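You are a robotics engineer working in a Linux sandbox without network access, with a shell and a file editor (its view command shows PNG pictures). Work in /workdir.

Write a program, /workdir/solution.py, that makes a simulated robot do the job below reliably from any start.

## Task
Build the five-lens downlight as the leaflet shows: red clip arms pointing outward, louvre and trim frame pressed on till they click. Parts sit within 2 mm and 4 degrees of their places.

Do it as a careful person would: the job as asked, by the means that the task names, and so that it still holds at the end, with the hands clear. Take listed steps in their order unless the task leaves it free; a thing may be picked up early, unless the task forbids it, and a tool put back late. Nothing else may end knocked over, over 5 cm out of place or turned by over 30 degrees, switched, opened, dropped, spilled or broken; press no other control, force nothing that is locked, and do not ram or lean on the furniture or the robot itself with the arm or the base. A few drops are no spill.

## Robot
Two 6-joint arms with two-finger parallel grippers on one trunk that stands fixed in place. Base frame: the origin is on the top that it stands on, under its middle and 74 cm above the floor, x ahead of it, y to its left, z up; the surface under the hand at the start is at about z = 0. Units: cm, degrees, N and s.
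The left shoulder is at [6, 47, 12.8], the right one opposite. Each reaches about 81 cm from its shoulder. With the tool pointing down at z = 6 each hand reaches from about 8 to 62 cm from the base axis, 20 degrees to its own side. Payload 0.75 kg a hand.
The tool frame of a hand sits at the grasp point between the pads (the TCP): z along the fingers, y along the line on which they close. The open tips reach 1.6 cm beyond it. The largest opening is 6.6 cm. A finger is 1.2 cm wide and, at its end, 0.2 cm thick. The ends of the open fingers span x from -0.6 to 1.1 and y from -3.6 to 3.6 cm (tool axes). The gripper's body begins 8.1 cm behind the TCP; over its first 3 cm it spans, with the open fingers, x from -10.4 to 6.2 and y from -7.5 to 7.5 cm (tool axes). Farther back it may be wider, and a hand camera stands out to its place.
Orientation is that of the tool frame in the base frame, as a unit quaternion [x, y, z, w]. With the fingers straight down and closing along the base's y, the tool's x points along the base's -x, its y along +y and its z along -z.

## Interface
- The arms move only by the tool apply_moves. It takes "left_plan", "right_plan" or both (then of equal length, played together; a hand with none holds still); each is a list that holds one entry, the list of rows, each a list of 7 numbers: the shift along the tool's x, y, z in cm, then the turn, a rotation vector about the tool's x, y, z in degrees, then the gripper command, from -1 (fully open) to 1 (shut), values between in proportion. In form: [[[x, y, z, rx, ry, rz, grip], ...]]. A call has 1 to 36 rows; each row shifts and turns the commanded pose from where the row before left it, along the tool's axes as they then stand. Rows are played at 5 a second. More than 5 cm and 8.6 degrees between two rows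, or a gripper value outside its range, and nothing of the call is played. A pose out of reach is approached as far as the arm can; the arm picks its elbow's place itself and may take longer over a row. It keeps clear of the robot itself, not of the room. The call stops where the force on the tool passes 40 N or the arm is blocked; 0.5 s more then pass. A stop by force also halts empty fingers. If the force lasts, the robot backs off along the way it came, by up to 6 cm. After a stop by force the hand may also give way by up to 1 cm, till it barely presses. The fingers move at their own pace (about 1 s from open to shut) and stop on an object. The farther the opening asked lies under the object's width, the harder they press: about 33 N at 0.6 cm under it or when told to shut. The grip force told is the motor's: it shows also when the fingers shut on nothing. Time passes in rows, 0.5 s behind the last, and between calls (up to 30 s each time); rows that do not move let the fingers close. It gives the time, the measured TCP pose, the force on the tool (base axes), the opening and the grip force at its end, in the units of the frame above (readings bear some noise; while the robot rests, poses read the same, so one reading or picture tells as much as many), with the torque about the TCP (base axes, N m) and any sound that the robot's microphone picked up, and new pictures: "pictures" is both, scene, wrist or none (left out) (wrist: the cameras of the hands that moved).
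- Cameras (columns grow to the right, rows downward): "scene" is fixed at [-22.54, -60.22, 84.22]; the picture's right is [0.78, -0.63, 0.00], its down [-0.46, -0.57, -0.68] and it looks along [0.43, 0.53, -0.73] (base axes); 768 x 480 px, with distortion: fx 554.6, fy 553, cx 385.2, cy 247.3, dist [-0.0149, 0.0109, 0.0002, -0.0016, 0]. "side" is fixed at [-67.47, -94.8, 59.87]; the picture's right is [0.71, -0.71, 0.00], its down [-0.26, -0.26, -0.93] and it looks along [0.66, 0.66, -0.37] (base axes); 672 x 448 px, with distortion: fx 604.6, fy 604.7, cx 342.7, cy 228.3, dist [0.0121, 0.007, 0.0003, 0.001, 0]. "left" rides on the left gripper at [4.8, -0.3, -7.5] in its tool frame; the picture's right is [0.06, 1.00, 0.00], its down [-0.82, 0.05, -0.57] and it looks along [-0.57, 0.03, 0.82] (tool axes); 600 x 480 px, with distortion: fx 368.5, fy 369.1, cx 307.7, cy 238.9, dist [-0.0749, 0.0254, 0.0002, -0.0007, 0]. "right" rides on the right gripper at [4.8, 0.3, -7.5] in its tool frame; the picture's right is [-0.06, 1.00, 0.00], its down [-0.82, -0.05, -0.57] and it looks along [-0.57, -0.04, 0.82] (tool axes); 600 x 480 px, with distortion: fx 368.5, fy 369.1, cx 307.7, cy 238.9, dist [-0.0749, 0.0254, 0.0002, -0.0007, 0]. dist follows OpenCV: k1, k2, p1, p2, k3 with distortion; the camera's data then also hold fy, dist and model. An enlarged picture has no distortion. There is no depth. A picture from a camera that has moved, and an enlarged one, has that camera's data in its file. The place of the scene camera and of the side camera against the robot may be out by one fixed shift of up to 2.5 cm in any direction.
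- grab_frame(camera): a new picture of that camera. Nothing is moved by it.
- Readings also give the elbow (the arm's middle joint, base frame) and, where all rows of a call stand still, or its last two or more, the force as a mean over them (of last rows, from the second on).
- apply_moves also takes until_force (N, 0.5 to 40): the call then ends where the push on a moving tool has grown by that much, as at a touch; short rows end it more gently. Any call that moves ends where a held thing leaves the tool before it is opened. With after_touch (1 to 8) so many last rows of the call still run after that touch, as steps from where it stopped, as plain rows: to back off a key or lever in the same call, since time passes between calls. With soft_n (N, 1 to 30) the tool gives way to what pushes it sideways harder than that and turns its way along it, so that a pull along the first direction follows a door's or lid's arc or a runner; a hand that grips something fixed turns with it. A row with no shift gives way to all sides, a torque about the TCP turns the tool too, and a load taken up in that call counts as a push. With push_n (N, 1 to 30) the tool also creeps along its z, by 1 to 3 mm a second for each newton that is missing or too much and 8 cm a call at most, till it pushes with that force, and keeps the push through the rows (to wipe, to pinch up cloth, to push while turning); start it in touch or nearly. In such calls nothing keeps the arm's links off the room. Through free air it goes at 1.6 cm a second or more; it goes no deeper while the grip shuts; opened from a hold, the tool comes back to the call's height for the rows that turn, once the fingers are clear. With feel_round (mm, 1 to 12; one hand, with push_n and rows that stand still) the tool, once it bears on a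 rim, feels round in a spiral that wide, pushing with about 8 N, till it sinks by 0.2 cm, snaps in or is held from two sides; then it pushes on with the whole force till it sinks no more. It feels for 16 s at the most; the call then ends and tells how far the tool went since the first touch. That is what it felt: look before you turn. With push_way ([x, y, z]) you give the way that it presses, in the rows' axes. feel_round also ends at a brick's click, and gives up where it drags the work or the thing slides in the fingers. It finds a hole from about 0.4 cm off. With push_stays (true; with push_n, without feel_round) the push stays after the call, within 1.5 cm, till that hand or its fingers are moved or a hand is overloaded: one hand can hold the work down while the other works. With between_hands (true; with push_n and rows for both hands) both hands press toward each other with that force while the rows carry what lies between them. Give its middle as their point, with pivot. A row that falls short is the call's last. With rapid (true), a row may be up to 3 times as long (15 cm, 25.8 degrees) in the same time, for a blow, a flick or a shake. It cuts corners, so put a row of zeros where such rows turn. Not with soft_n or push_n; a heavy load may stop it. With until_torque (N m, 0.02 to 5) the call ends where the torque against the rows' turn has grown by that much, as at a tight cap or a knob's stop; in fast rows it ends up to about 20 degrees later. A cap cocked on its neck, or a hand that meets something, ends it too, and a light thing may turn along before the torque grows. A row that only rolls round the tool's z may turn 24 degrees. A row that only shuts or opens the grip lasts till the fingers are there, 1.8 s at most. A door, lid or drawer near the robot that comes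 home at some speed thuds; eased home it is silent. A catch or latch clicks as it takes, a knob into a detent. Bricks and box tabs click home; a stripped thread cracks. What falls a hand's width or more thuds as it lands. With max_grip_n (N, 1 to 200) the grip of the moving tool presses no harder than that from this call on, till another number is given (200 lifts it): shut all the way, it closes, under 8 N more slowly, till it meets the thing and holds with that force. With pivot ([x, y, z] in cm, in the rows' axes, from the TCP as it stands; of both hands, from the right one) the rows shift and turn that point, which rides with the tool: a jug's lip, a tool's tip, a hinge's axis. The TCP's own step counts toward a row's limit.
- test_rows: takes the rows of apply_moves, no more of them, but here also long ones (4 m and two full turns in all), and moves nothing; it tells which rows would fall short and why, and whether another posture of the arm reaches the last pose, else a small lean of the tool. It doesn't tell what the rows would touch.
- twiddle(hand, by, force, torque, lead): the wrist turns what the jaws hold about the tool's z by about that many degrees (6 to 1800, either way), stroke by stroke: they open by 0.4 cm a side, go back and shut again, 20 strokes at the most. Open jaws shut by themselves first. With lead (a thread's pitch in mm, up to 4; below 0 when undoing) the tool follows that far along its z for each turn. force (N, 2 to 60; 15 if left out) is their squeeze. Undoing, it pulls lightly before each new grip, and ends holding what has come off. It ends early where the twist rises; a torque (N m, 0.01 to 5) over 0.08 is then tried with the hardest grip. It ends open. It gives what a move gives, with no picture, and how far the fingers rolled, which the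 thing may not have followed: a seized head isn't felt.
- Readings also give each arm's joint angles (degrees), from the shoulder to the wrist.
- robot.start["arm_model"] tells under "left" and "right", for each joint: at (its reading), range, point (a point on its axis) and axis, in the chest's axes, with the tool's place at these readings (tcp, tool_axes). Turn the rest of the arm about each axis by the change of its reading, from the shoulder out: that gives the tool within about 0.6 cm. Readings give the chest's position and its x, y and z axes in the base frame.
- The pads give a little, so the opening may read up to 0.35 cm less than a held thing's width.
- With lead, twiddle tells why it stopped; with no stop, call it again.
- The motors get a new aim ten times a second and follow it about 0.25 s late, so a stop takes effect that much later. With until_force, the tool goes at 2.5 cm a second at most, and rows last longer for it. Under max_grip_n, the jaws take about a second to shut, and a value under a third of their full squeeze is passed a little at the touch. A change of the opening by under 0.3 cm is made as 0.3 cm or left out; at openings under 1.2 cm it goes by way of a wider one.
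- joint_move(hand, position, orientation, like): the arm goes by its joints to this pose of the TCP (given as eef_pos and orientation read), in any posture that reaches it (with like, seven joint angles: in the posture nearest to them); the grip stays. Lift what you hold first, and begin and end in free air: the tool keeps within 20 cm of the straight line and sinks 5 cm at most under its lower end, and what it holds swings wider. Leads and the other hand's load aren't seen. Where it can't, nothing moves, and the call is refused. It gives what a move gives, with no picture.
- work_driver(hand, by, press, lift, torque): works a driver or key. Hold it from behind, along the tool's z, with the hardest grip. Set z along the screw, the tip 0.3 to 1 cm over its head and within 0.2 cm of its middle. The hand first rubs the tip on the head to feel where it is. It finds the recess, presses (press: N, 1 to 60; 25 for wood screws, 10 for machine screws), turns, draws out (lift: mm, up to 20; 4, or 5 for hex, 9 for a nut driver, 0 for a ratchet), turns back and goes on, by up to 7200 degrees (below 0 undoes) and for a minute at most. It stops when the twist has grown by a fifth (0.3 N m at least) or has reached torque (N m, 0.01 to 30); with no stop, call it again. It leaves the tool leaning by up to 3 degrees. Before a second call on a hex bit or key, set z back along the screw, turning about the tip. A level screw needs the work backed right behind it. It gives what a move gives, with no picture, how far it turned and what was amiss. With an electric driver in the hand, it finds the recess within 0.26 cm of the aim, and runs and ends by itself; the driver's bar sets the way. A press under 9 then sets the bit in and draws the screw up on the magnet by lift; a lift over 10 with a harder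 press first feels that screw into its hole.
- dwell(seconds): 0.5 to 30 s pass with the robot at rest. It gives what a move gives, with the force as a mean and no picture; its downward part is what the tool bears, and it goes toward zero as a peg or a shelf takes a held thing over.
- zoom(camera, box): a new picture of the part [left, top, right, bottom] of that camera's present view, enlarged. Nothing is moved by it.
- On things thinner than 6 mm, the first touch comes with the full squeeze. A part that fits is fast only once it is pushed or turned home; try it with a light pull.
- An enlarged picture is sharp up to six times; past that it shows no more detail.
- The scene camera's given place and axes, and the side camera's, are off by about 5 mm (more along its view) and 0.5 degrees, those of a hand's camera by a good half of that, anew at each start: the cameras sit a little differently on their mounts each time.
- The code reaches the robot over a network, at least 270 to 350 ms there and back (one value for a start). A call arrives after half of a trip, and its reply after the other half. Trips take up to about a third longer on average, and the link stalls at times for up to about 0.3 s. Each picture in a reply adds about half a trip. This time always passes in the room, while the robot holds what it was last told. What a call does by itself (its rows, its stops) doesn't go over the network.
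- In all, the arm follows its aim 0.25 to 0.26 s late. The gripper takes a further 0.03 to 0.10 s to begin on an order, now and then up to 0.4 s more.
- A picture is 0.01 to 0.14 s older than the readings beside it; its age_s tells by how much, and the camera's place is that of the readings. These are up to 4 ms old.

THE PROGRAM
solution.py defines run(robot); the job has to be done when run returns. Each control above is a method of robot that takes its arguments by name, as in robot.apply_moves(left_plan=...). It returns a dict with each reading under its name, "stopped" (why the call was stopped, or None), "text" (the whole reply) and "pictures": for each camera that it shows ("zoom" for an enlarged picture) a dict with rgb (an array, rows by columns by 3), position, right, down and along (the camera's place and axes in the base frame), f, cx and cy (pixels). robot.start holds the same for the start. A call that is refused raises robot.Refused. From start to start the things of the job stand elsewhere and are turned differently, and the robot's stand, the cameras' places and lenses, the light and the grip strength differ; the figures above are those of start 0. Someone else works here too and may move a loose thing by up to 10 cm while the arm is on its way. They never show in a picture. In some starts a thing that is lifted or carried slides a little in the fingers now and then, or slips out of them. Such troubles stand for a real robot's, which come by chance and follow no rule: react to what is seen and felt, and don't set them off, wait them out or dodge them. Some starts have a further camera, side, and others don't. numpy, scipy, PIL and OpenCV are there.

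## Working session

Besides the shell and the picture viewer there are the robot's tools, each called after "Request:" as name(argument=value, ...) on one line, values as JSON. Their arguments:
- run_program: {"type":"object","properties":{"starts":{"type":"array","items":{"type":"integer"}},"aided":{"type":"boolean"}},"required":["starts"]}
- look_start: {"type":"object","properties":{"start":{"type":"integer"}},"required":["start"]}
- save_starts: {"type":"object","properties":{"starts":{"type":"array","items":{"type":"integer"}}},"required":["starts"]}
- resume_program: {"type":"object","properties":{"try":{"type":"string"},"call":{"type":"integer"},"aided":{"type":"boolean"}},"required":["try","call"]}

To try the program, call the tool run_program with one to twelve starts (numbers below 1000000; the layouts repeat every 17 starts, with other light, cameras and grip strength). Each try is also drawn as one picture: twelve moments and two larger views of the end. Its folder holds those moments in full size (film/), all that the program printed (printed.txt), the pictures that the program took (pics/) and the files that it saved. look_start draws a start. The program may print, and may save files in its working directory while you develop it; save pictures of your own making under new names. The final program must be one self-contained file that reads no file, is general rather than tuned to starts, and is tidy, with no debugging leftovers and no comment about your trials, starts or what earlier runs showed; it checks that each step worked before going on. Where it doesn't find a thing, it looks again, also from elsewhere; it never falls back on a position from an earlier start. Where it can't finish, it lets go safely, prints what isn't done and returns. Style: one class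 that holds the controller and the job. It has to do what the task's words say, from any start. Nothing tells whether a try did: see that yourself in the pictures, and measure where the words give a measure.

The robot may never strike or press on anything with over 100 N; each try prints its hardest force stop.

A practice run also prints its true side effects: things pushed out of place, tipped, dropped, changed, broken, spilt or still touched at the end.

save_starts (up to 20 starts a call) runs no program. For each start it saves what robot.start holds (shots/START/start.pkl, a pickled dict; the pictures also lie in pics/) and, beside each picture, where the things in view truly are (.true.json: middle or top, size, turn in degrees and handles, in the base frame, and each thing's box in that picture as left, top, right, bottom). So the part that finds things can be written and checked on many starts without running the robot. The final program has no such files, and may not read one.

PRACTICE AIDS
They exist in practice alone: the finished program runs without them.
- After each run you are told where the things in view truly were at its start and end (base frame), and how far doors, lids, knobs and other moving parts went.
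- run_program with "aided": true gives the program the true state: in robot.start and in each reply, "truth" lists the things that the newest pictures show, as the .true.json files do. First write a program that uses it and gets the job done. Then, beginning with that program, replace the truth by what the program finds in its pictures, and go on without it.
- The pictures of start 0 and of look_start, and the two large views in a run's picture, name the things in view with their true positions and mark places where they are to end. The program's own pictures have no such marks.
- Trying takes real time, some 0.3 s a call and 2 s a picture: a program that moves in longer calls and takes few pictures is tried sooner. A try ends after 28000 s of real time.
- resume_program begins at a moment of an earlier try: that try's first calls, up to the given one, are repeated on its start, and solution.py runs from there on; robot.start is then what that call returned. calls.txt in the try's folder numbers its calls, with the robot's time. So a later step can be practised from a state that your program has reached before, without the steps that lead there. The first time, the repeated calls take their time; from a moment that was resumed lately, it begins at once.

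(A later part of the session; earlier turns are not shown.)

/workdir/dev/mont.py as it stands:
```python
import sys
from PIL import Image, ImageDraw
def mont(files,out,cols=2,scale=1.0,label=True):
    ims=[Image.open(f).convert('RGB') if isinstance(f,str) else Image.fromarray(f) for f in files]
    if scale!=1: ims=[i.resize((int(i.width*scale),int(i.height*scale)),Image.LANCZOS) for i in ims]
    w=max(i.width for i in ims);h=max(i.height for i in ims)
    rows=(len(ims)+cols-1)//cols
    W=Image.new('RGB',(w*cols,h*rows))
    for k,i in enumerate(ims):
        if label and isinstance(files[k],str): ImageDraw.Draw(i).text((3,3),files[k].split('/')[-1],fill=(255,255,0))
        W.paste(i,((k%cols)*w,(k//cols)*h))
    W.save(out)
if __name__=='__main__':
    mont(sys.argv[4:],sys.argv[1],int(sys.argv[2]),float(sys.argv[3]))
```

Request:
run_program(starts=[85,83,95,96,97,98,99,100,101,102,103,105], aided=true)

```text
start 85: the program ran to its end; ended at 1951 s after 1037 calls; force stops 1, the hardest at 46 N; side effects: none; picture: runs/039_start85/film.png
truly, at the start (base frame, cm): narrow downlight body middle [19.3, -1.9, 1.4], turned -176.0 degrees; wide led board middle [21.5, 24.2, 1.7], turned -90.0 degrees; lens carrier middle [-2.5, -23.9, 0.7], turned 152.0 degrees; cone lens middle [33.3, 24.7, 0.8], turned -153.0 degrees; cone lens middle [7.9, 21.8, 0.8], turned -21.0 degrees; cone lens middle [14.9, 16.2, 1.4], turned 179.0 degrees; cone lens middle [9.2, 16.6, 0.8], turned -97.0 degrees; cone lens middle [35.4, -5.0, 0.8], turned -3.0 degrees; spring clip middle [31.1, 44.5, 0.3], turned 49.0 degrees; spring clip middle [30.6, 14.2, 1.1], turned 173.0 degrees; glare louvre middle [9.2, -9.7, 1.3], turned -2.0 degrees; trim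 frame middle [25.9, -16.0, 0.6], turned -78.0 degrees; leaflet middle [51.2, -1.3, 13.3], turned -92.0 degrees; kitting board middle [21.5, 24.2, 1.0], turned -90.0 degrees
truly, at the end (base frame, cm): narrow downlight body middle [28.0, 2.8, 1.4], turned 33.0 degrees; wide led board middle [28.1, 2.9, 2.0], turned -147.0 degrees; lens carrier middle [28.0, 2.8, 2.7], turned -147.0 degrees; cone lens middle [23.5, -0.1, 3.1], turned 106.0 degrees; cone lens middle [32.5, 5.7, 3.1], turned -145.0 degrees; cone lens middle [28.1, 2.8, 3.1], turned -102.0 degrees; cone lens middle [30.3, 4.3, 3.1], turned 114.0 degrees; cone lens middle [25.8, 1.3, 3.1], turned -65.0 degrees; spring clip middle [36.0, 8.0, 2.0], turned 33.0 degrees; spring clip middle [20.1, -2.4, 2.0], turned -147.0 degrees; glare louvre middle [28.0, 2.8, 4.1], turned 33.0 degrees; trim frame middle [28.0, 2.8, 5.1], turned -147.0 degrees; kitting board middle [21.5, 24.2, 1.0], turned -90.0 degrees
Setback: there is no way to the carrier.
Setback: there is no way to the carrier.
Setback: there is no way to the carrier.
Setback: the fingers are blocked beside the carrier.
Setback: there is no way to the carrier.
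The downlight is built.

start 83: the program ran to its end; ended at 1308 s after 753 calls; force stops 0; side effects: none; picture: runs/039_start83/film.png
truly, at the start (base frame, cm): narrow downlight body middle [25.0, -3.9, 1.4], turned 156.0 degrees; wide led board middle [26.5, 24.2, 1.7], turned -90.0 degrees; lens carrier middle [9.9, -24.2, 0.7], turned 12.0 degrees; cone lens middle [47.5, 21.0, 0.8], turned -167.0 degrees; cone lens middle [10.3, 19.7, 0.8], turned 42.0 degrees; cone lens middle [24.1, 7.7, 0.8], turned 159.0 degrees; cone lens middle [39.8, 31.9, 0.8], turned -169.0 degrees; cone lens middle [39.1, -5.3, 0.8], turned -90.0 degrees; spring clip middle [14.6, 11.5, 0.3], turned -117.0 degrees; spring clip middle [8.1, 24.6, 0.3], turned 176.0 degrees; glare louvre middle [7.9, -15.2, 1.3], turned 171.0 degrees; trim frame middle [31.4, -23.1, 0.6], turned 117.0 degrees; leaflet middle [54.5, -5.1, 13.3], turned -85.0 degrees; kitting board middle [26.5, 24.2, 1.0], turned -90.0 degrees
truly, at the end (base frame, cm): narrow downlight body middle [24.8, -4.3, 1.4], turned 156.0 degrees; wide led board middle [24.7, -4.3, 2.0], turned 156.0 degrees; lens carrier middle [24.8, -4.3, 2.7], turned -24.0 degrees; cone lens middle [29.8, -6.5, 3.1], turned -172.0 degrees; cone lens middle [19.9, -2.1, 3.1], turned 9.0 degrees; cone lens middle [24.8, -4.3, 3.1], turned 70.0 degrees; cone lens middle [27.3, -5.4, 3.1], turned 10.0 degrees; cone lens middle [22.3, -3.2, 3.1], turned -5.0 degrees; spring clip middle [33.4, -8.2, 2.0], turned -24.0 degrees; spring clip middle [16.2, -0.5, 2.0], turned 156.0 degrees; glare louvre middle [24.8, -4.3, 4.1], turned 156.0 degrees; trim frame middle [24.8, -4.3, 5.1], turned -24.0 degrees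; kitting board middle [26.5, 24.2, 1.0], turned -90.0 degrees
Setback: the clip is not where it was.
The downlight is built.

start 95: the program ran to its end; ended at 1425 s after 809 calls; force stops 0; side effects: none; picture: runs/039_start95/film.png
truly, at the start (base frame, cm): narrow downlight body middle [40.7, -27.0, 1.4], turned -6.0 degrees; wide led board middle [29.0, 24.2, 1.7], turned -91.0 degrees; lens carrier middle [16.5, -29.1, 0.7], turned -140.0 degrees; cone lens middle [21.1, 29.8, 1.4], turned -129.0 degrees; cone lens middle [45.2, 27.2, 0.8], turned 40.0 degrees; cone lens middle [30.1, -3.1, 0.8], turned 103.0 degrees; cone lens middle [26.5, 5.3, 0.8], turned -41.0 degrees; cone lens middle [21.6, 15.6, 1.4], turned 37.0 degrees; spring clip middle [44.8, 1.0, 0.3], turned 74.0 degrees; spring clip middle [13.0, 23.6, 0.3], turned 179.0 degrees; glare louvre middle [14.1, -7.4, 1.3], turned 152.0 degrees; trim frame middle [40.1, -11.9, 0.6], turned 104.0 degrees; kitting board middle [29.0, 24.2, 1.0], turned -91.0 degrees; leaflet middle [62.0, -6.0, 13.3], turned -89.0 degrees
truly, at the end (base frame, cm): narrow downlight body middle [31.0, 2.9, 1.4], turned -133.0 degrees; wide led board middle [30.9, 2.9, 2.0], turned -133.0 degrees; lens carrier middle [31.0, 2.9, 2.7], turned 47.0 degrees; cone lens middle [34.7, 6.8, 3.1], turned 146.0 degrees; cone lens middle [31.0, 2.9, 3.1], turned -70.0 degrees; cone lens middle [27.2, -1.1, 3.1], turned 127.0 degrees; cone lens middle [29.2, 0.9, 3.1], turned -124.0 degrees; cone lens middle [32.8, 4.8, 3.1], turned -34.0 degrees; spring clip middle [37.4, 9.9, 2.0], turned 47.0 degrees; spring clip middle [24.6, -4.1, 2.0], turned -133.0 degrees; glare louvre middle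 [31.0, 2.9, 4.1], turned 46.0 degrees; trim frame middle [31.0, 2.9, 5.1], turned 46.0 degrees; kitting board middle [29.0, 24.2, 1.0], turned -91.0 degrees
Setback: the board is not where it was.
Setback: the lens is not where it was.
The downlight is built.

start 96: the program ran to its end; ended at 2693 s after 1342 calls; force stops 0; side effects: none; picture: runs/039_start96/film.png
truly, at the start (base frame, cm): narrow downlight body middle [35.2, 7.4, 1.4], turned 168.0 degrees; wide led board middle [31.5, 24.2, 1.7], turned -90.0 degrees; lens carrier middle [10.1, -27.0, 0.7], turned -152.0 degrees; cone lens middle [20.5, 13.7, 0.8], turned -98.0 degrees; cone lens middle [39.4, 38.5, 0.8], turned -83.0 degrees; cone lens middle [17.2, 1.5, 0.8], turned -49.0 degrees; cone lens middle [18.7, 27.9, 0.8], turned 95.0 degrees; cone lens middle [30.7, -7.4, 0.8], turned -96.0 degrees; spring clip middle [26.2, -0.8, 0.3], turned -28.0 degrees; spring clip middle [45.8, 26.2, 0.3], turned -13.0 degrees; glare louvre middle [27.3, -19.5, 1.3], turned 153.0 degrees; trim frame middle [53.3, -37.9, 0.6], turned 84.0 degrees; kitting board middle [31.5, 24.2, 1.0], turned -90.0 degrees; leaflet middle [58.0, -1.4, 13.3], turned -83.0 degrees
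truly, at the end (base frame, cm): narrow downlight body middle [35.0, 7.7, 1.4], turned 168.0 degrees; wide led board middle [34.9, 7.7, 2.0], turned 167.0 degrees; lens carrier middle [35.1, 7.7, 2.7], turned 168.0 degrees; cone lens middle [32.4, 8.3, 3.1], turned -128.0 degrees; cone lens middle [29.8, 8.8, 3.1], turned -79.0 degrees; cone lens middle [35.1, 7.7, 3.1], turned 104.0 degrees; cone lens middle [40.3, 6.6, 3.1], turned -155.0 degrees; cone lens middle [37.7, 7.2, 3.1], turned 159.0 degrees; spring clip middle [26.5, -0.2, 0.8], turned -27.0 degrees; spring clip middle [25.8, 9.7, 2.0], turned 168.0 degrees; glare louvre middle [27.3, -19.5, 1.3], turned 153.0 degrees; trim frame middle [53.3, -37.9, 0.6], turned 84.0 degrees; kitting board middle [31.5, 24.2, 1.0], turned -90.0 degrees
Setback: the carrier did not go in.
Setback: the lens is not where it was.
Setback: the lens did not go in.
Setback: the lens is not where it was.
Setback: the lens is not where it was.
Setback: the fingers missed the clip.
Setback: the clip is out of reach.
Setback: the clip is out of reach.
Setback: the clip is out of reach.
Setback: the clip is out of reach.
Setback: the clip is out of reach.
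Setback: the clip is out of reach.
Setback: the clip is out of reach.
Setback: the clip is out of reach.
Setback: the clip is out of reach.
Setback: the clip is out of reach.
Not done: clip, louvre, trim

start 97: the program ran to its end; ended at 1420 s after 813 calls; force stops 0; side effects: none; picture: runs/039_start97/film.png
truly, at the start (base frame, cm): narrow downlight body middle [21.7, -14.8, 1.4], turned -29.0 degrees; wide led board middle [31.5, 24.2, 1.7], turned -90.0 degrees; lens carrier middle [42.6, -5.3, 0.7], turned 58.0 degrees; cone lens middle [14.1, 15.1, 0.8], turned -155.0 degrees; cone lens middle [23.4, 22.9, 1.4], turned 38.0 degrees; cone lens middle [32.3, 44.0, 0.8], turned 155.0 degrees; cone lens middle [31.4, -5.8, 0.8], turned 133.0 degrees; cone lens middle [16.5, 22.6, 0.8], turned -105.0 degrees; spring clip middle [25.6, -3.1, 0.3], turned 73.0 degrees; spring clip middle [30.4, 4.7, 0.3], turned -101.0 degrees; glare louvre middle [36.1, -22.4, 1.3], turned 92.0 degrees; trim frame middle [54.6, -31.4, 0.6], turned 161.0 degrees; kitting board middle [31.5, 24.2, 1.0], turned -90.0 degrees; leaflet middle [60.1, -3.2, 13.3], turned -92.0 degrees
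truly, at the end (base frame, cm): narrow downlight body middle [29.0, 2.7, 1.4], turned 45.0 degrees; wide led board middle [28.9, 2.8, 2.0], turned -135.0 degrees; lens carrier middle [29.0, 2.7, 2.7], turned 45.0 degrees; cone lens middle [25.2, -1.1, 3.1], turned -102.0 degrees; cone lens middle [29.0, 2.8, 3.1], turned 162.0 degrees; cone lens middle [30.8, 4.7, 3.1], turned -130.0 degrees; cone lens middle [27.1, 0.8, 3.1], turned 174.0 degrees; cone lens middle [32.8, 6.6, 3.1], turned -18.0 degrees; spring clip middle [22.3, -4.0, 2.0], turned -135.0 degrees; spring clip middle [35.6, 9.4, 2.0], turned 45.0 degrees; glare louvre middle [29.0, 2.7, 4.1], turned 45.0 degrees; trim frame middle [29.0, 2.7, 5.1], turned 45.0 degrees; kitting board middle [31.5, 24.2, 1.0], turned -90.0 degrees
The downlight is built.

start 98: the program ran to its end; ended at 1306 s after 742 calls; force stops 0; side effects: none; picture: runs/039_start98/film.png
truly, at the start (base frame, cm): narrow downlight body middle [27.2, -10.0, 1.4], turned 91.0 degrees; wide led board middle [29.2, 21.3, 1.7], turned -82.0 degrees; lens carrier middle [36.5, -27.8, 0.7], turned 8.0 degrees; cone lens middle [46.8, 23.5, 0.8], turned 58.0 degrees; cone lens middle [37.5, 5.2, 0.8], turned -29.0 degrees; cone lens middle [23.2, 16.0, 1.4], turned 170.0 degrees; cone lens middle [31.2, 33.5, 0.9], turned -165.0 degrees; cone lens middle [9.1, 2.5, 0.8], turned 5.0 degrees; spring clip middle [29.7, 41.1, 0.3], turned -50.0 degrees; spring clip middle [45.7, 8.3, 0.3], turned 115.0 degrees; glare louvre middle [39.7, -9.0, 1.3], turned 135.0 degrees; trim frame middle [31.5, -37.5, 0.6], turned -168.0 degrees; leaflet middle [60.5, -1.5, 13.3], turned -87.0 degrees; kitting board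 middle [29.2, 21.3, 1.0], turned -82.0 degrees
truly, at the end (base frame, cm): narrow downlight body middle [28.5, -3.9, 1.4], turned 76.0 degrees; wide led board middle [28.4, -3.8, 2.0], turned 76.0 degrees; lens carrier middle [28.5, -3.9, 2.7], turned 76.0 degrees; cone lens middle [28.5, -4.0, 3.1], turned -147.0 degrees; cone lens middle [29.8, 1.3, 3.1], turned -112.0 degrees; cone lens middle [29.1, -1.3, 3.1], turned 133.0 degrees; cone lens middle [27.2, -9.1, 3.1], turned -41.0 degrees; cone lens middle [27.9, -6.6, 3.1], turned 67.0 degrees; spring clip middle [26.2, -13.1, 2.0], turned -104.0 degrees; spring clip middle [30.7, 5.2, 2.0], turned 76.0 degrees; glare louvre middle [28.5, -3.9, 4.1], turned 76.0 degrees; trim frame middle [28.5, -3.9, 5.1], turned 76.0 degrees; kitting board middle [29.2, 21.3, 1.0], turned -82.0 degrees
The downlight is built.

start 99: the program ran to its end; ended at 1563 s after 884 calls; force stops 0; side effects: none; picture: runs/039_start99/film.png
truly, at the start (base frame, cm): narrow downlight body middle [26.3, -30.2, 1.4], turned 77.0 degrees; wide led board middle [27.2, 22.1, 1.7], turned -91.0 degrees; lens carrier middle [2.0, -16.0, 0.7], turned 18.0 degrees; cone lens middle [43.4, 27.2, 0.8], turned -162.0 degrees; cone lens middle [40.0, 38.5, 0.8], turned -162.0 degrees; cone lens middle [8.4, 18.5, 0.8], turned -161.0 degrees; cone lens middle [18.4, 33.9, 0.9], turned -63.0 degrees; cone lens middle [24.8, 3.9, 0.8], turned 73.0 degrees; spring clip middle [31.0, 5.6, 0.3], turned -8.0 degrees; spring clip middle [3.1, 17.3, 0.3], turned -83.0 degrees; glare louvre middle [21.8, -13.6, 1.3], turned -28.0 degrees; trim frame middle [35.7, -30.0, 0.6], turned -96.0 degrees; kitting board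 middle [27.2, 22.1, 1.0], turned -91.0 degrees; leaflet middle [55.3, 0.9, 13.3], turned -88.0 degrees
truly, at the end (base frame, cm): narrow downlight body middle [28.4, -2.1, 1.4], turned -19.0 degrees; wide led board middle [28.3, -2.2, 2.0], turned 161.0 degrees; lens carrier middle [28.4, -2.2, 2.7], turned 161.0 degrees; cone lens middle [23.4, -0.4, 3.1], turned 169.0 degrees; cone lens middle [25.9, -1.3, 3.1], turned 25.0 degrees; cone lens middle [33.5, -3.9, 3.1], turned -8.0 degrees; cone lens middle [31.0, -3.0, 3.1], turned -28.0 degrees; spring clip middle [19.5, 1.0, 2.0], turned 161.0 degrees; spring clip middle [37.3, -5.3, 2.0], turned -19.0 degrees; glare louvre middle [28.4, -2.1, 4.1], turned -20.0 degrees; trim frame middle [28.4, -2.1, 5.1], turned 160.0 degrees; kitting board middle [27.2, 22.1, 1.0], turned -91.0 degrees
Setback: the arm fell short.
The downlight is built.

start 100: the program ran to its end; ended at 1682 s after 1015 calls; force stops 0; side effects: none; picture: runs/039_start100/film.png
truly, at the start (base frame, cm): narrow downlight body middle [25.0, -3.9, 1.4], turned 156.0 degrees; wide led board middle [26.5, 24.2, 1.7], turned -90.0 degrees; lens carrier middle [9.9, -24.2, 0.7], turned 12.0 degrees; cone lens middle [47.5, 21.0, 0.8], turned -167.0 degrees; cone lens middle [10.3, 19.7, 0.8], turned 42.0 degrees; cone lens middle [24.1, 7.7, 0.8], turned 159.0 degrees; cone lens middle [39.8, 31.9, 0.8], turned -169.0 degrees; cone lens middle [39.1, -5.3, 0.8], turned -90.0 degrees; spring clip middle [14.6, 11.5, 0.3], turned -117.0 degrees; spring clip middle [8.1, 24.6, 0.3], turned 176.0 degrees; glare louvre middle [7.9, -15.2, 1.3], turned 171.0 degrees; trim frame middle [31.4, -23.1, 0.6],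 turned 117.0 degrees; leaflet middle [54.5, -5.1, 13.3], turned -85.0 degrees; kitting board middle [26.5, 24.2, 1.0], turned -90.0 degrees
truly, at the end (base frame, cm): narrow downlight body middle [25.6, -2.2, 1.4], turned 156.0 degrees; wide led board middle [25.6, -2.2, 2.0], turned 156.0 degrees; lens carrier middle [25.6, -2.3, 2.7], turned -24.0 degrees; cone lens middle [20.7, -0.2, 3.1], turned 111.0 degrees; cone lens middle [30.6, -4.4, 3.1], turned 21.0 degrees; cone lens middle [25.6, -2.3, 3.1], turned 3.0 degrees; cone lens middle [28.1, -3.4, 3.1], turned 25.0 degrees; cone lens middle [23.2, -1.2, 3.1], turned 176.0 degrees; spring clip middle [34.3, -6.0, 2.0], turned -24.0 degrees; spring clip middle [17.0, 1.6, 2.0], turned 156.0 degrees; glare louvre middle [25.6, -2.2, 4.1], turned -24.0 degrees; trim frame middle [25.6, -2.2, 5.1], turned 156.0 degrees; kitting board middle [26.5, 24.2, 1.0], turned -90.0 degrees
Setback: the board did not go in.
Setback: there is no way to the body.
The downlight is built.

start 101: the program ran to its end; ended at 1494 s after 838 calls; force stops 0; side effects: none; picture: runs/039_start101/film.png
truly, at the start (base frame, cm): narrow downlight body middle [21.8, -4.6, 1.4], turned -82.0 degrees; wide led board middle [21.8, 23.1, 1.7], turned -86.0 degrees; lens carrier middle [9.7, -15.9, 0.7], turned 173.0 degrees; cone lens middle [31.3, 3.1, 0.8], turned -138.0 degrees; cone lens middle [28.2, -1.8, 0.8], turned 23.0 degrees; cone lens middle [32.9, 42.5, 0.8], turned -63.0 degrees; cone lens middle [14.2, 12.6, 1.4], turned -126.0 degrees; cone lens middle [48.1, 26.3, 0.8], turned -166.0 degrees; spring clip middle [13.6, -2.1, 0.3], turned -40.0 degrees; spring clip middle [24.0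, 40.7, 0.3], turned 69.0 degrees; glare louvre middle [37.2, -36.7, 1.3], turned 96.0 degrees; trim frame middle [35.3, -13.5, 0.6], turned 105.0 degrees; leaflet middle [55.6, -2.1, 13.3], turned -89.0 degrees; kitting board middle [21.8, 23.1, 1.0], turned -86.0 degrees
truly, at the end (base frame, cm): narrow downlight body middle [24.9, -3.7, 1.4], turned 94.0 degrees; wide led board middle [24.9, -3.6, 2.0], turned -87.0 degrees; lens carrier middle [24.9, -3.7, 2.7], turned 94.0 degrees; cone lens middle [24.6, 1.7, 3.1], turned -61.0 degrees; cone lens middle [24.7, -1.0, 3.1], turned -57.0 degrees; cone lens middle [25.3, -9.1, 3.1], turned 49.0 degrees; cone lens middle [25.1, -6.4, 3.1], turned -24.0 degrees; cone lens middle [24.9, -3.7, 3.1], turned 102.0 degrees; spring clip middle [25.5, -13.1, 2.0], turned -86.0 degrees; spring clip middle [24.3, 5.7, 2.0], turned 94.0 degrees; glare louvre middle [24.9, -3.7, 4.1], turned 94.0 degrees; trim frame middle [24.9, -3.7, 5.1], turned -86.0 degrees; kitting board middle [21.8, 23.1, 1.0], turned -86.0 degrees
The downlight is built.

start 102: the program ran to its end; ended at 2213 s after 1235 calls; force stops 1, the hardest at 48 N; side effects: none; picture: runs/039_start102/film.png
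truly, at the start (base frame, cm): narrow downlight body middle [19.3, -1.9, 1.4], turned -176.0 degrees; wide led board middle [21.5, 24.2, 1.7], turned -90.0 degrees; lens carrier middle [-2.5, -23.9, 0.7], turned 152.0 degrees; cone lens middle [33.3, 24.7, 0.8], turned -153.0 degrees; cone lens middle [7.9, 21.8, 0.8], turned -21.0 degrees; cone lens middle [14.9, 16.2, 1.4], turned 179.0 degrees; cone lens middle [9.2, 16.6, 0.8], turned -97.0 degrees; cone lens middle [35.4, -5.0, 0.8], turned -3.0 degrees; spring clip middle [31.1, 44.5, 0.3], turned 49.0 degrees; spring clip middle [30.6, 14.2, 1.1], turned 173.0 degrees; glare louvre middle [9.2, -9.7, 1.3], turned -2.0 degrees; trim frame middle [25.9, -16.0, 0.6], turned -78.0 degrees; kitting board middle [21.5, 24.2, 1.0], turned -90.0 degrees
truly, at the end (base frame, cm): narrow downlight body middle [28.0, 2.3, 1.4], turned 31.0 degrees; wide led board middle [27.9, 2.3, 2.0], turned 31.0 degrees; lens carrier middle [27.9, 2.3, 2.7], turned 31.0 degrees; cone lens middle [28.0, 2.3, 3.1], turned 114.0 degrees; cone lens middle [23.3, -0.5, 3.1], turned 76.0 degrees; cone lens middle [32.5, 5.1, 3.1], turned -31.0 degrees; cone lens middle [30.2, 3.7, 3.1], turned 28.0 degrees; cone lens middle [25.7, 0.9, 3.1], turned -49.0 degrees; spring clip middle [36.1, 7.2, 2.0], turned 31.0 degrees; spring clip middle [19.9, -2.6, 2.0], turned -149.0 degrees; glare louvre middle [28.0, 2.3, 4.1], turned 32.0 degrees; trim frame middle [28.0, 2.3, 5.1], turned -148.0 degrees; kitting board middle [21.5, 24.2, 1.0], turned -90.0 degrees
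Setback: there is no way to the carrier.
Setback: the fingers are blocked beside the carrier.
Setback: the fingers are blocked beside the carrier.
Setback: the fingers are blocked beside the carrier.
Setback: there is no way to the carrier.
Setback: the fingers are blocked beside the carrier.
Setback: the lens did not go in.
Setback: the lens did not go in.
Setback: the lens did not go in.
Setback: the body is not where it was.
Setback: the clip is not where it was.
Setback: the clip is not seen in the fingers.
The downlight is built.

start 103: the program ran to its end; ended at 1404 s after 781 calls; force stops 0; side effects: none; picture: runs/039_start103/film.png
truly, at the start (base frame, cm): narrow downlight body middle [38.1, -5.2, 1.4], turned 128.0 degrees; wide led board middle [32.4, 21.2, 1.7], turned -88.0 degrees; lens carrier middle [18.8, -1.6, 0.7], turned -71.0 degrees; cone lens middle [21.3, 19.3, 0.8], turned -7.0 degrees; cone lens middle [27.2, 38.5, 0.8], turned -123.0 degrees; cone lens middle [45.6, 34.4, 0.8], turned 12.0 degrees; cone lens middle [24.8, 25.8, 1.4], turned -139.0 degrees; cone lens middle [28.2, 0.1, 0.8], turned 175.0 degrees; spring clip middle [16.8, 19.9, 0.3], turned 99.0 degrees; spring clip middle [41.8, 12.8, 1.1], turned -175.0 degrees; glare louvre middle [34.1, -24.4, 1.3], turned 179.0 degrees; trim frame middle [35.0, -43.1, 0.6], turned 70.0 degrees; leaflet middle [60.5, -5.2, 13.3], turned -90.0 degrees; kitting board middle [32.4, 21.2, 1.0], turned -88.0 degrees
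truly, at the end (base frame, cm): narrow downlight body middle [36.0, -3.7, 1.4], turned -78.0 degrees; wide led board middle [35.9, -3.7, 2.0], turned 102.0 degrees; lens carrier middle [35.9, -3.7, 2.7], turned -78.0 degrees; cone lens middle [36.0, -3.7, 3.1], turned 105.0 degrees; cone lens middle [35.3, -1.0, 3.1], turned 75.0 degrees; cone lens middle [34.8, 1.6, 3.1], turned -61.0 degrees; cone lens middle [36.6, -6.3, 3.1], turned 38.0 degrees; cone lens middle [37.1, -9.0, 3.1], turned -123.0 degrees; spring clip middle [38.0, -12.9, 2.0], turned -78.0 degrees; spring clip middle [33.9, 5.5, 2.0], turned 102.0 degrees; glare louvre middle [36.0, -3.7, 4.1], turned 102.0 degrees; trim frame middle [36.0, -3.7, 5.1], turned 102.0 degrees; kitting board middle [32.4, 21.2, 1.0], turned -88.0 degrees
Setback: the clip is out of reach.
The downlight is built.

start 105: the program ran to its end; ended at 1437 s after 821 calls; force stops 0; side effects: none; picture: runs/039_start105/film.png
truly, at the start (base frame, cm): narrow downlight body middle [18.1, 2.6, 1.4], turned -91.0 degrees; wide led board middle [32.0, 25.4, 1.7], turned -88.0 degrees; lens carrier middle [33.8, -6.6, 0.7], turned -38.0 degrees; cone lens middle [23.7, 33.4, 1.4], turned -40.0 degrees; cone lens middle [41.7, 15.3, 1.0], turned -11.0 degrees; cone lens middle [16.8, 25.8, 0.8], turned 16.0 degrees; cone lens middle [23.2, 0.7, 0.8], turned -36.0 degrees; cone lens middle [44.2, 4.0, 0.8], turned -170.0 degrees; spring clip middle [7.9, 12.0, 0.3], turned 7.0 degrees; spring clip middle [46.1, 14.1, 0.3], turned 140.0 degrees; glare louvre middle [24.0, -31.5, 1.3], turned -88.0 degrees; trim frame middle [40.7, -27.4, 0.6], turned 93.0 degrees; kitting board middle [32.0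, 25.4, 1.0], turned -88.0 degrees; leaflet middle [61.0, -1.3, 13.3], turned -88.0 degrees
truly, at the end (base frame, cm): narrow downlight body middle [29.6, 9.9, 1.4], turned -178.0 degrees; wide led board middle [29.7, 10.0, 2.0], turned 2.0 degrees; lens carrier middle [29.7, 9.9, 2.7], turned -178.0 degrees; cone lens middle [27.0, 9.8, 3.1], turned -11.0 degrees; cone lens middle [24.3, 9.8, 3.1], turned -76.0 degrees; cone lens middle [29.7, 9.9, 3.1], turned 66.0 degrees; cone lens middle [35.0, 10.1, 3.1], turned 85.0 degrees; cone lens middle [32.4, 10.0, 3.1], turned -14.0 degrees; spring clip middle [20.2, 9.6, 2.0], turned -178.0 degrees; spring clip middle [39.1, 10.3, 2.0], turned 2.0 degrees; glare louvre middle [29.6, 9.9, 4.1], turned -178.0 degrees; trim frame middle [29.6, 9.9, 5.1], turned -178.0 degrees; kitting board middle [32.0, 25.4, 1.0], turned -88.0 degrees
Setback: the clip did not go in.
The downlight is built.
```

```bash
cd /workdir; ls runs/039_start99; cat dev/lib.py; grep -n "SETBACK\|== add\|site\|fetch" runs/039_start96/log.txt | tail -60
```

```text
calls.txt
ck_128.pkl
ck_217.pkl
ck_297.pkl
ck_348.pkl
ck_392.pkl
ck_477.pkl
ck_533.pkl
ck_586.pkl
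ck_668.pkl
ck_72.pkl
ck_761.pkl
ck_824.pkl
film
film.png
log.txt
pics
printed.txt
solution.py
trace.pkl
import os;os.environ['OPENBLAS_NUM_THREADS']='1'
import glob,pickle,json,sys,time
exec(compile(''.join(open(_f).read() for _f in sorted(glob.glob('/workdir/dev/src/*.py'))),'/workdir/solution.py','exec'))
sys.path.insert(0,'/workdir/dev')
from mont import mont
np.set_printoptions(precision=2,suppress=True,linewidth=170)
NAMES={'narrow downlight body':'body','wide led board':'board','lens carrier':'carrier','cone lens':'lens','spring clip':'clip','glare louvre':'louvre','trim frame':'trim','leaflet':'leaflet','kitting board':'kit'}
def truth(s,cams=('scene','side','left','right')):
    seen={}
    for c in cams:
        try: L=json.load(open(f'/workdir/shots/{s}/pics/000_{c}.true.json'))
        except FileNotFoundError: continue
        for t in (L if isinstance(L,list) else L['things']):
            if t['name'] in NAMES: seen[(t['name'],tuple(t['centre']))]=dict(t,kind=NAMES[t['name']])
    return list(seen.values())
def start(s): return pickle.load(open(f'/workdir/shots/{s}/start.pkl','rb'))
def draw(view,items,k=1,crop=None,gamma=.7):
    im=cv2.resize((255*(view.rgb.clip(0,255)/255)**gamma*np.where(view.free>0,1,.6)[...,None]).astype(np.uint8),None,fx=k,fy=k,interpolation=cv2.INTER_CUBIC);al=[]
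    for n,(sh,pose,*o) in enumerate(items):
        e=outline(view,sh,pose,o[0] if o else ())
        if len(e.points)==0: continue
        px=project(view,carry(pose,e.points));al.append(px)
        for u in px: cv2.circle(im,tuple(int(round(16*v)) for v in(u+.5)*k-.5),10,[(255,0,255),(0,0,255),(255,128,0)][n%3],-1,cv2.LINE_AA,4)
    if crop and al:
        al=np.vstack(al);a=np.maximum((al.min(0)-crop)*k,0).astype(int);b=((al.max(0)+crop)*k).astype(int);im=im[a[1]:b[1],a[0]:b[0]]
    return im
def pinch(D,c):
    P=shift(*D[c+'_eef_pos']);P[:3,:3]=Rotation.from_quat(D[c+'_orientation']).as_matrix();return P@TOOL_TO_PINCH
def survey(s):
    D,L=pickle.load(open(f'/workdir/runs/015_start{s}/survey.pkl','rb'));T=[dict(t,kind=NAMES[t['name']]) for t in D['truth'] if t['name'] in NAMES]
    V=[]
    for tag,c,p,st in L:
        v=make_view(p,camera_pose(p));v.picture=p
        if c in HANDS: v=masked(v,[carry(pinch(st,c),finger_corners(6.6,g,0,7.2)) for g in SIDES],20)
        v.cam=c;v.tag=tag;v.state=st;V.append(v)
    return T,V
def diag(view,sh,pose,others=(),k=4,crop=10,gamma=.6,size=600):
    e=outline(view,sh,pose,others);px=project(view,carry(pose,e.points));off,st=edge_offsets(view,e,px,2);f=st*np.exp(-off**2)
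    a=np.maximum(px.min(0)-crop,0).astype(int);b=(px.max(0)+crop).astype(int);sub=view.rgb[a[1]:b[1],a[0]:b[0]];k=min(size/max(sub.shape[:2]),10)
    im=cv2.resize((255*(sub.clip(0,255)/255)**gamma).astype(np.uint8),None,fx=k,fy=k,interpolation=cv2.INTER_CUBIC)
    for u,g in zip(px,f): cv2.circle(im,tuple(int(round(16*v)) for v in(u-a+.5)*k-.5),18,(255,0,255) if g>.5 else (255,255,0) if g>.1 else (0,80,255),-1,cv2.LINE_AA,4)
    return im
from PIL import Image
def trace(run):
    R=glob.glob(f'/workdir/runs/{run}*')[0];shots,calls=pickle.load(open(R+'/trace.pkl','rb'))
    F=sorted([f for f in glob.glob(R+'/pics/*.png') if f.endswith(('left.png','right.png'))],key=lambda f:int(f.split('/')[-1].split('_')[0]))[-len(shots):]
    for s,f in zip(shots,F): s['file']=f
    return R,shots,calls
def shot(R,sh,load=False):
    """rebuild a Downlight and its view at a picture"""
    f=sh['file'];p=dict(sh['picture'],rgb=np.array(Image.open(f).convert('RGB')))
    d=Downlight.__new__(Downlight);h=sh['hand'];d.things=[];d.held={k:None for k in HANDS};d.mount={h:sh['mount']};d.pose=lambda _:sh['pose'];d.gap=lambda _:sh['gap'];so=list(shape_of('body').solids)
    for t in sh['things']:
        t=dict(t);hd=t.pop('held');th=Thing(**t);d.things.append(th)
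        if hd: d.held[h]=th
        if th.kind=='body': d.body=th
        if th.seat is not None: so+=[(carry(th.seat,c),k) for c,k in shape_of(th.kind).solids]
    d.product=make_shape(so,.15) if len(so)>len(shape_of('body').solids) else shape_of('body')
    return d,d.view(h,p,load),p
def show(run,ns,out='v/a.png',cols=3,scale=1,k=1):
    R,S,_=trace(run);ims=[]
    for sh in S:
        if sh['n'] in ns:
            d,v,p=shot(R,sh,True);h=d.held[sh['hand']]
            it=[(d.shape(t),sh['pose']@t.in_hand if t is h else t.pose) for t in d.things if t.seat is None and t.kind!='leaflet']
            im=draw(v,it,k);cv2.putText(im,str(sh['n']),(5,20),0,.7,(255,255,0),2);ims.append(im)
    mont(ims,out,cols,scale)
def truths(sh): return [dict(t,kind=NAMES[t['name']]) for t in (sh['truth'] or []) if t['name'] in NAMES]
def rebuild(s,sh):
    d=Downlight(SimpleNamespace(start=start(s%17)))
    for t in sh['things']:
        t=dict(t);hd=t.pop('held');th=Thing(**t);d.things.append(th)
        if hd: d.held[sh['hand']]=th
        if th.kind=='body': d.body=th;d.site=th.pose
    d.product=assembled([t for t in d.things if t.seat is not None])
    return d
72:201 367s == add lens
73:201 367s fetch lens left -0.9 [39.54 38.77 -0.05]
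99:252 456s == add lens
100:252 456s fetch lens left -0.4 [21.99 13.9   0.02]
126:296 533s == add lens
127:296 533s fetch lens left 1.7 [17.58  1.63  0.16]
153:342 612s == add lens
154:342 612s fetch lens left 1.7 [19.05 27.92  0.08]
163:377 683s fetch lens left -0.3 [24.91 -5.97  0.01]
172:413 750s fetch lens left -0.9 [28.1   0.05  1.17]
176:420 766s SETBACK the lens is not where it was
177:421 768s == add lens
178:421 768s fetch lens left 1.9 [30.86 -7.56 -0.06]
202:470 845s SETBACK the lens did not go in
203:471 847s == add lens
224:499 888s == add lens
225:505 900s fetch lens left 13.1 [27.95 -0.65  0.44]
227:508 910s SETBACK the lens is not where it was
228:509 917s == add lens
229:514 928s fetch lens left 1.3 [28.97  0.21 -0.02]
233:522 950s SETBACK the lens is not where it was
234:523 953s == add lens
235:526 958s fetch lens left -0.3 [28.22  0.62  0.1 ]
269:570 1039s == add clip
270:570 1039s fetch clip left 43.2 [45.53 26.57  1.29]
280:602 1095s fetch clip left 1.7 [25.44  0.15  2.83]
284:626 1135s SETBACK the fingers missed the clip
285:627 1136s == add clip
286:627 1136s fetch clip left inf [26.22  1.41  1.04]
287:630 1141s SETBACK the clip is out of reach
288:630 1141s == add clip
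289:630 1141s fetch clip left 30.3 [25.8   0.41  1.61]
297:670 1209s fetch clip left 1.6 [37.06 -0.04  1.53]
322:718 1283s == add clip
323:718 1283s fetch clip left inf [25.8   1.94  1.02]
324:780 1419s SETBACK the clip is out of reach
325:780 1419s == add clip
326:780 1419s fetch clip left inf [26.72  1.14  0.63]
327:844 1561s SETBACK the clip is out of reach
328:844 1561s == add clip
329:844 1561s fetch clip left inf [26.11  0.28  1.2 ]
330:908 1704s SETBACK the clip is out of reach
331:908 1704s == add clip
332:908 1704s fetch clip left inf [26.29  0.57  1.17]
333:972 1848s SETBACK the clip is out of reach
334:998 1909s == add clip
335:998 1909s fetch clip left inf [25.8   0.82  0.44]
336:1060 2051s SETBACK the clip is out of reach
337:1060 2051s == add clip
338:1060 2051s fetch clip left inf [26.2   0.43  1.26]
339:1124 2198s SETBACK the clip is out of reach
340:1124 2198s == add clip
341:1124 2198s fetch clip left inf [26.09  0.54  1.24]
342:1188 2344s SETBACK the clip is out of reach
343:1214 2403s == add clip
344:1214 2403s fetch clip left inf [25.87  0.86  0.52]
345:1276 2544s SETBACK the clip is out of reach
346:1276 2544s == add clip
347:1276 2544s fetch clip left inf [26.19  0.55  1.24]
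348:1340 2687s SETBACK the clip is out of reach
```

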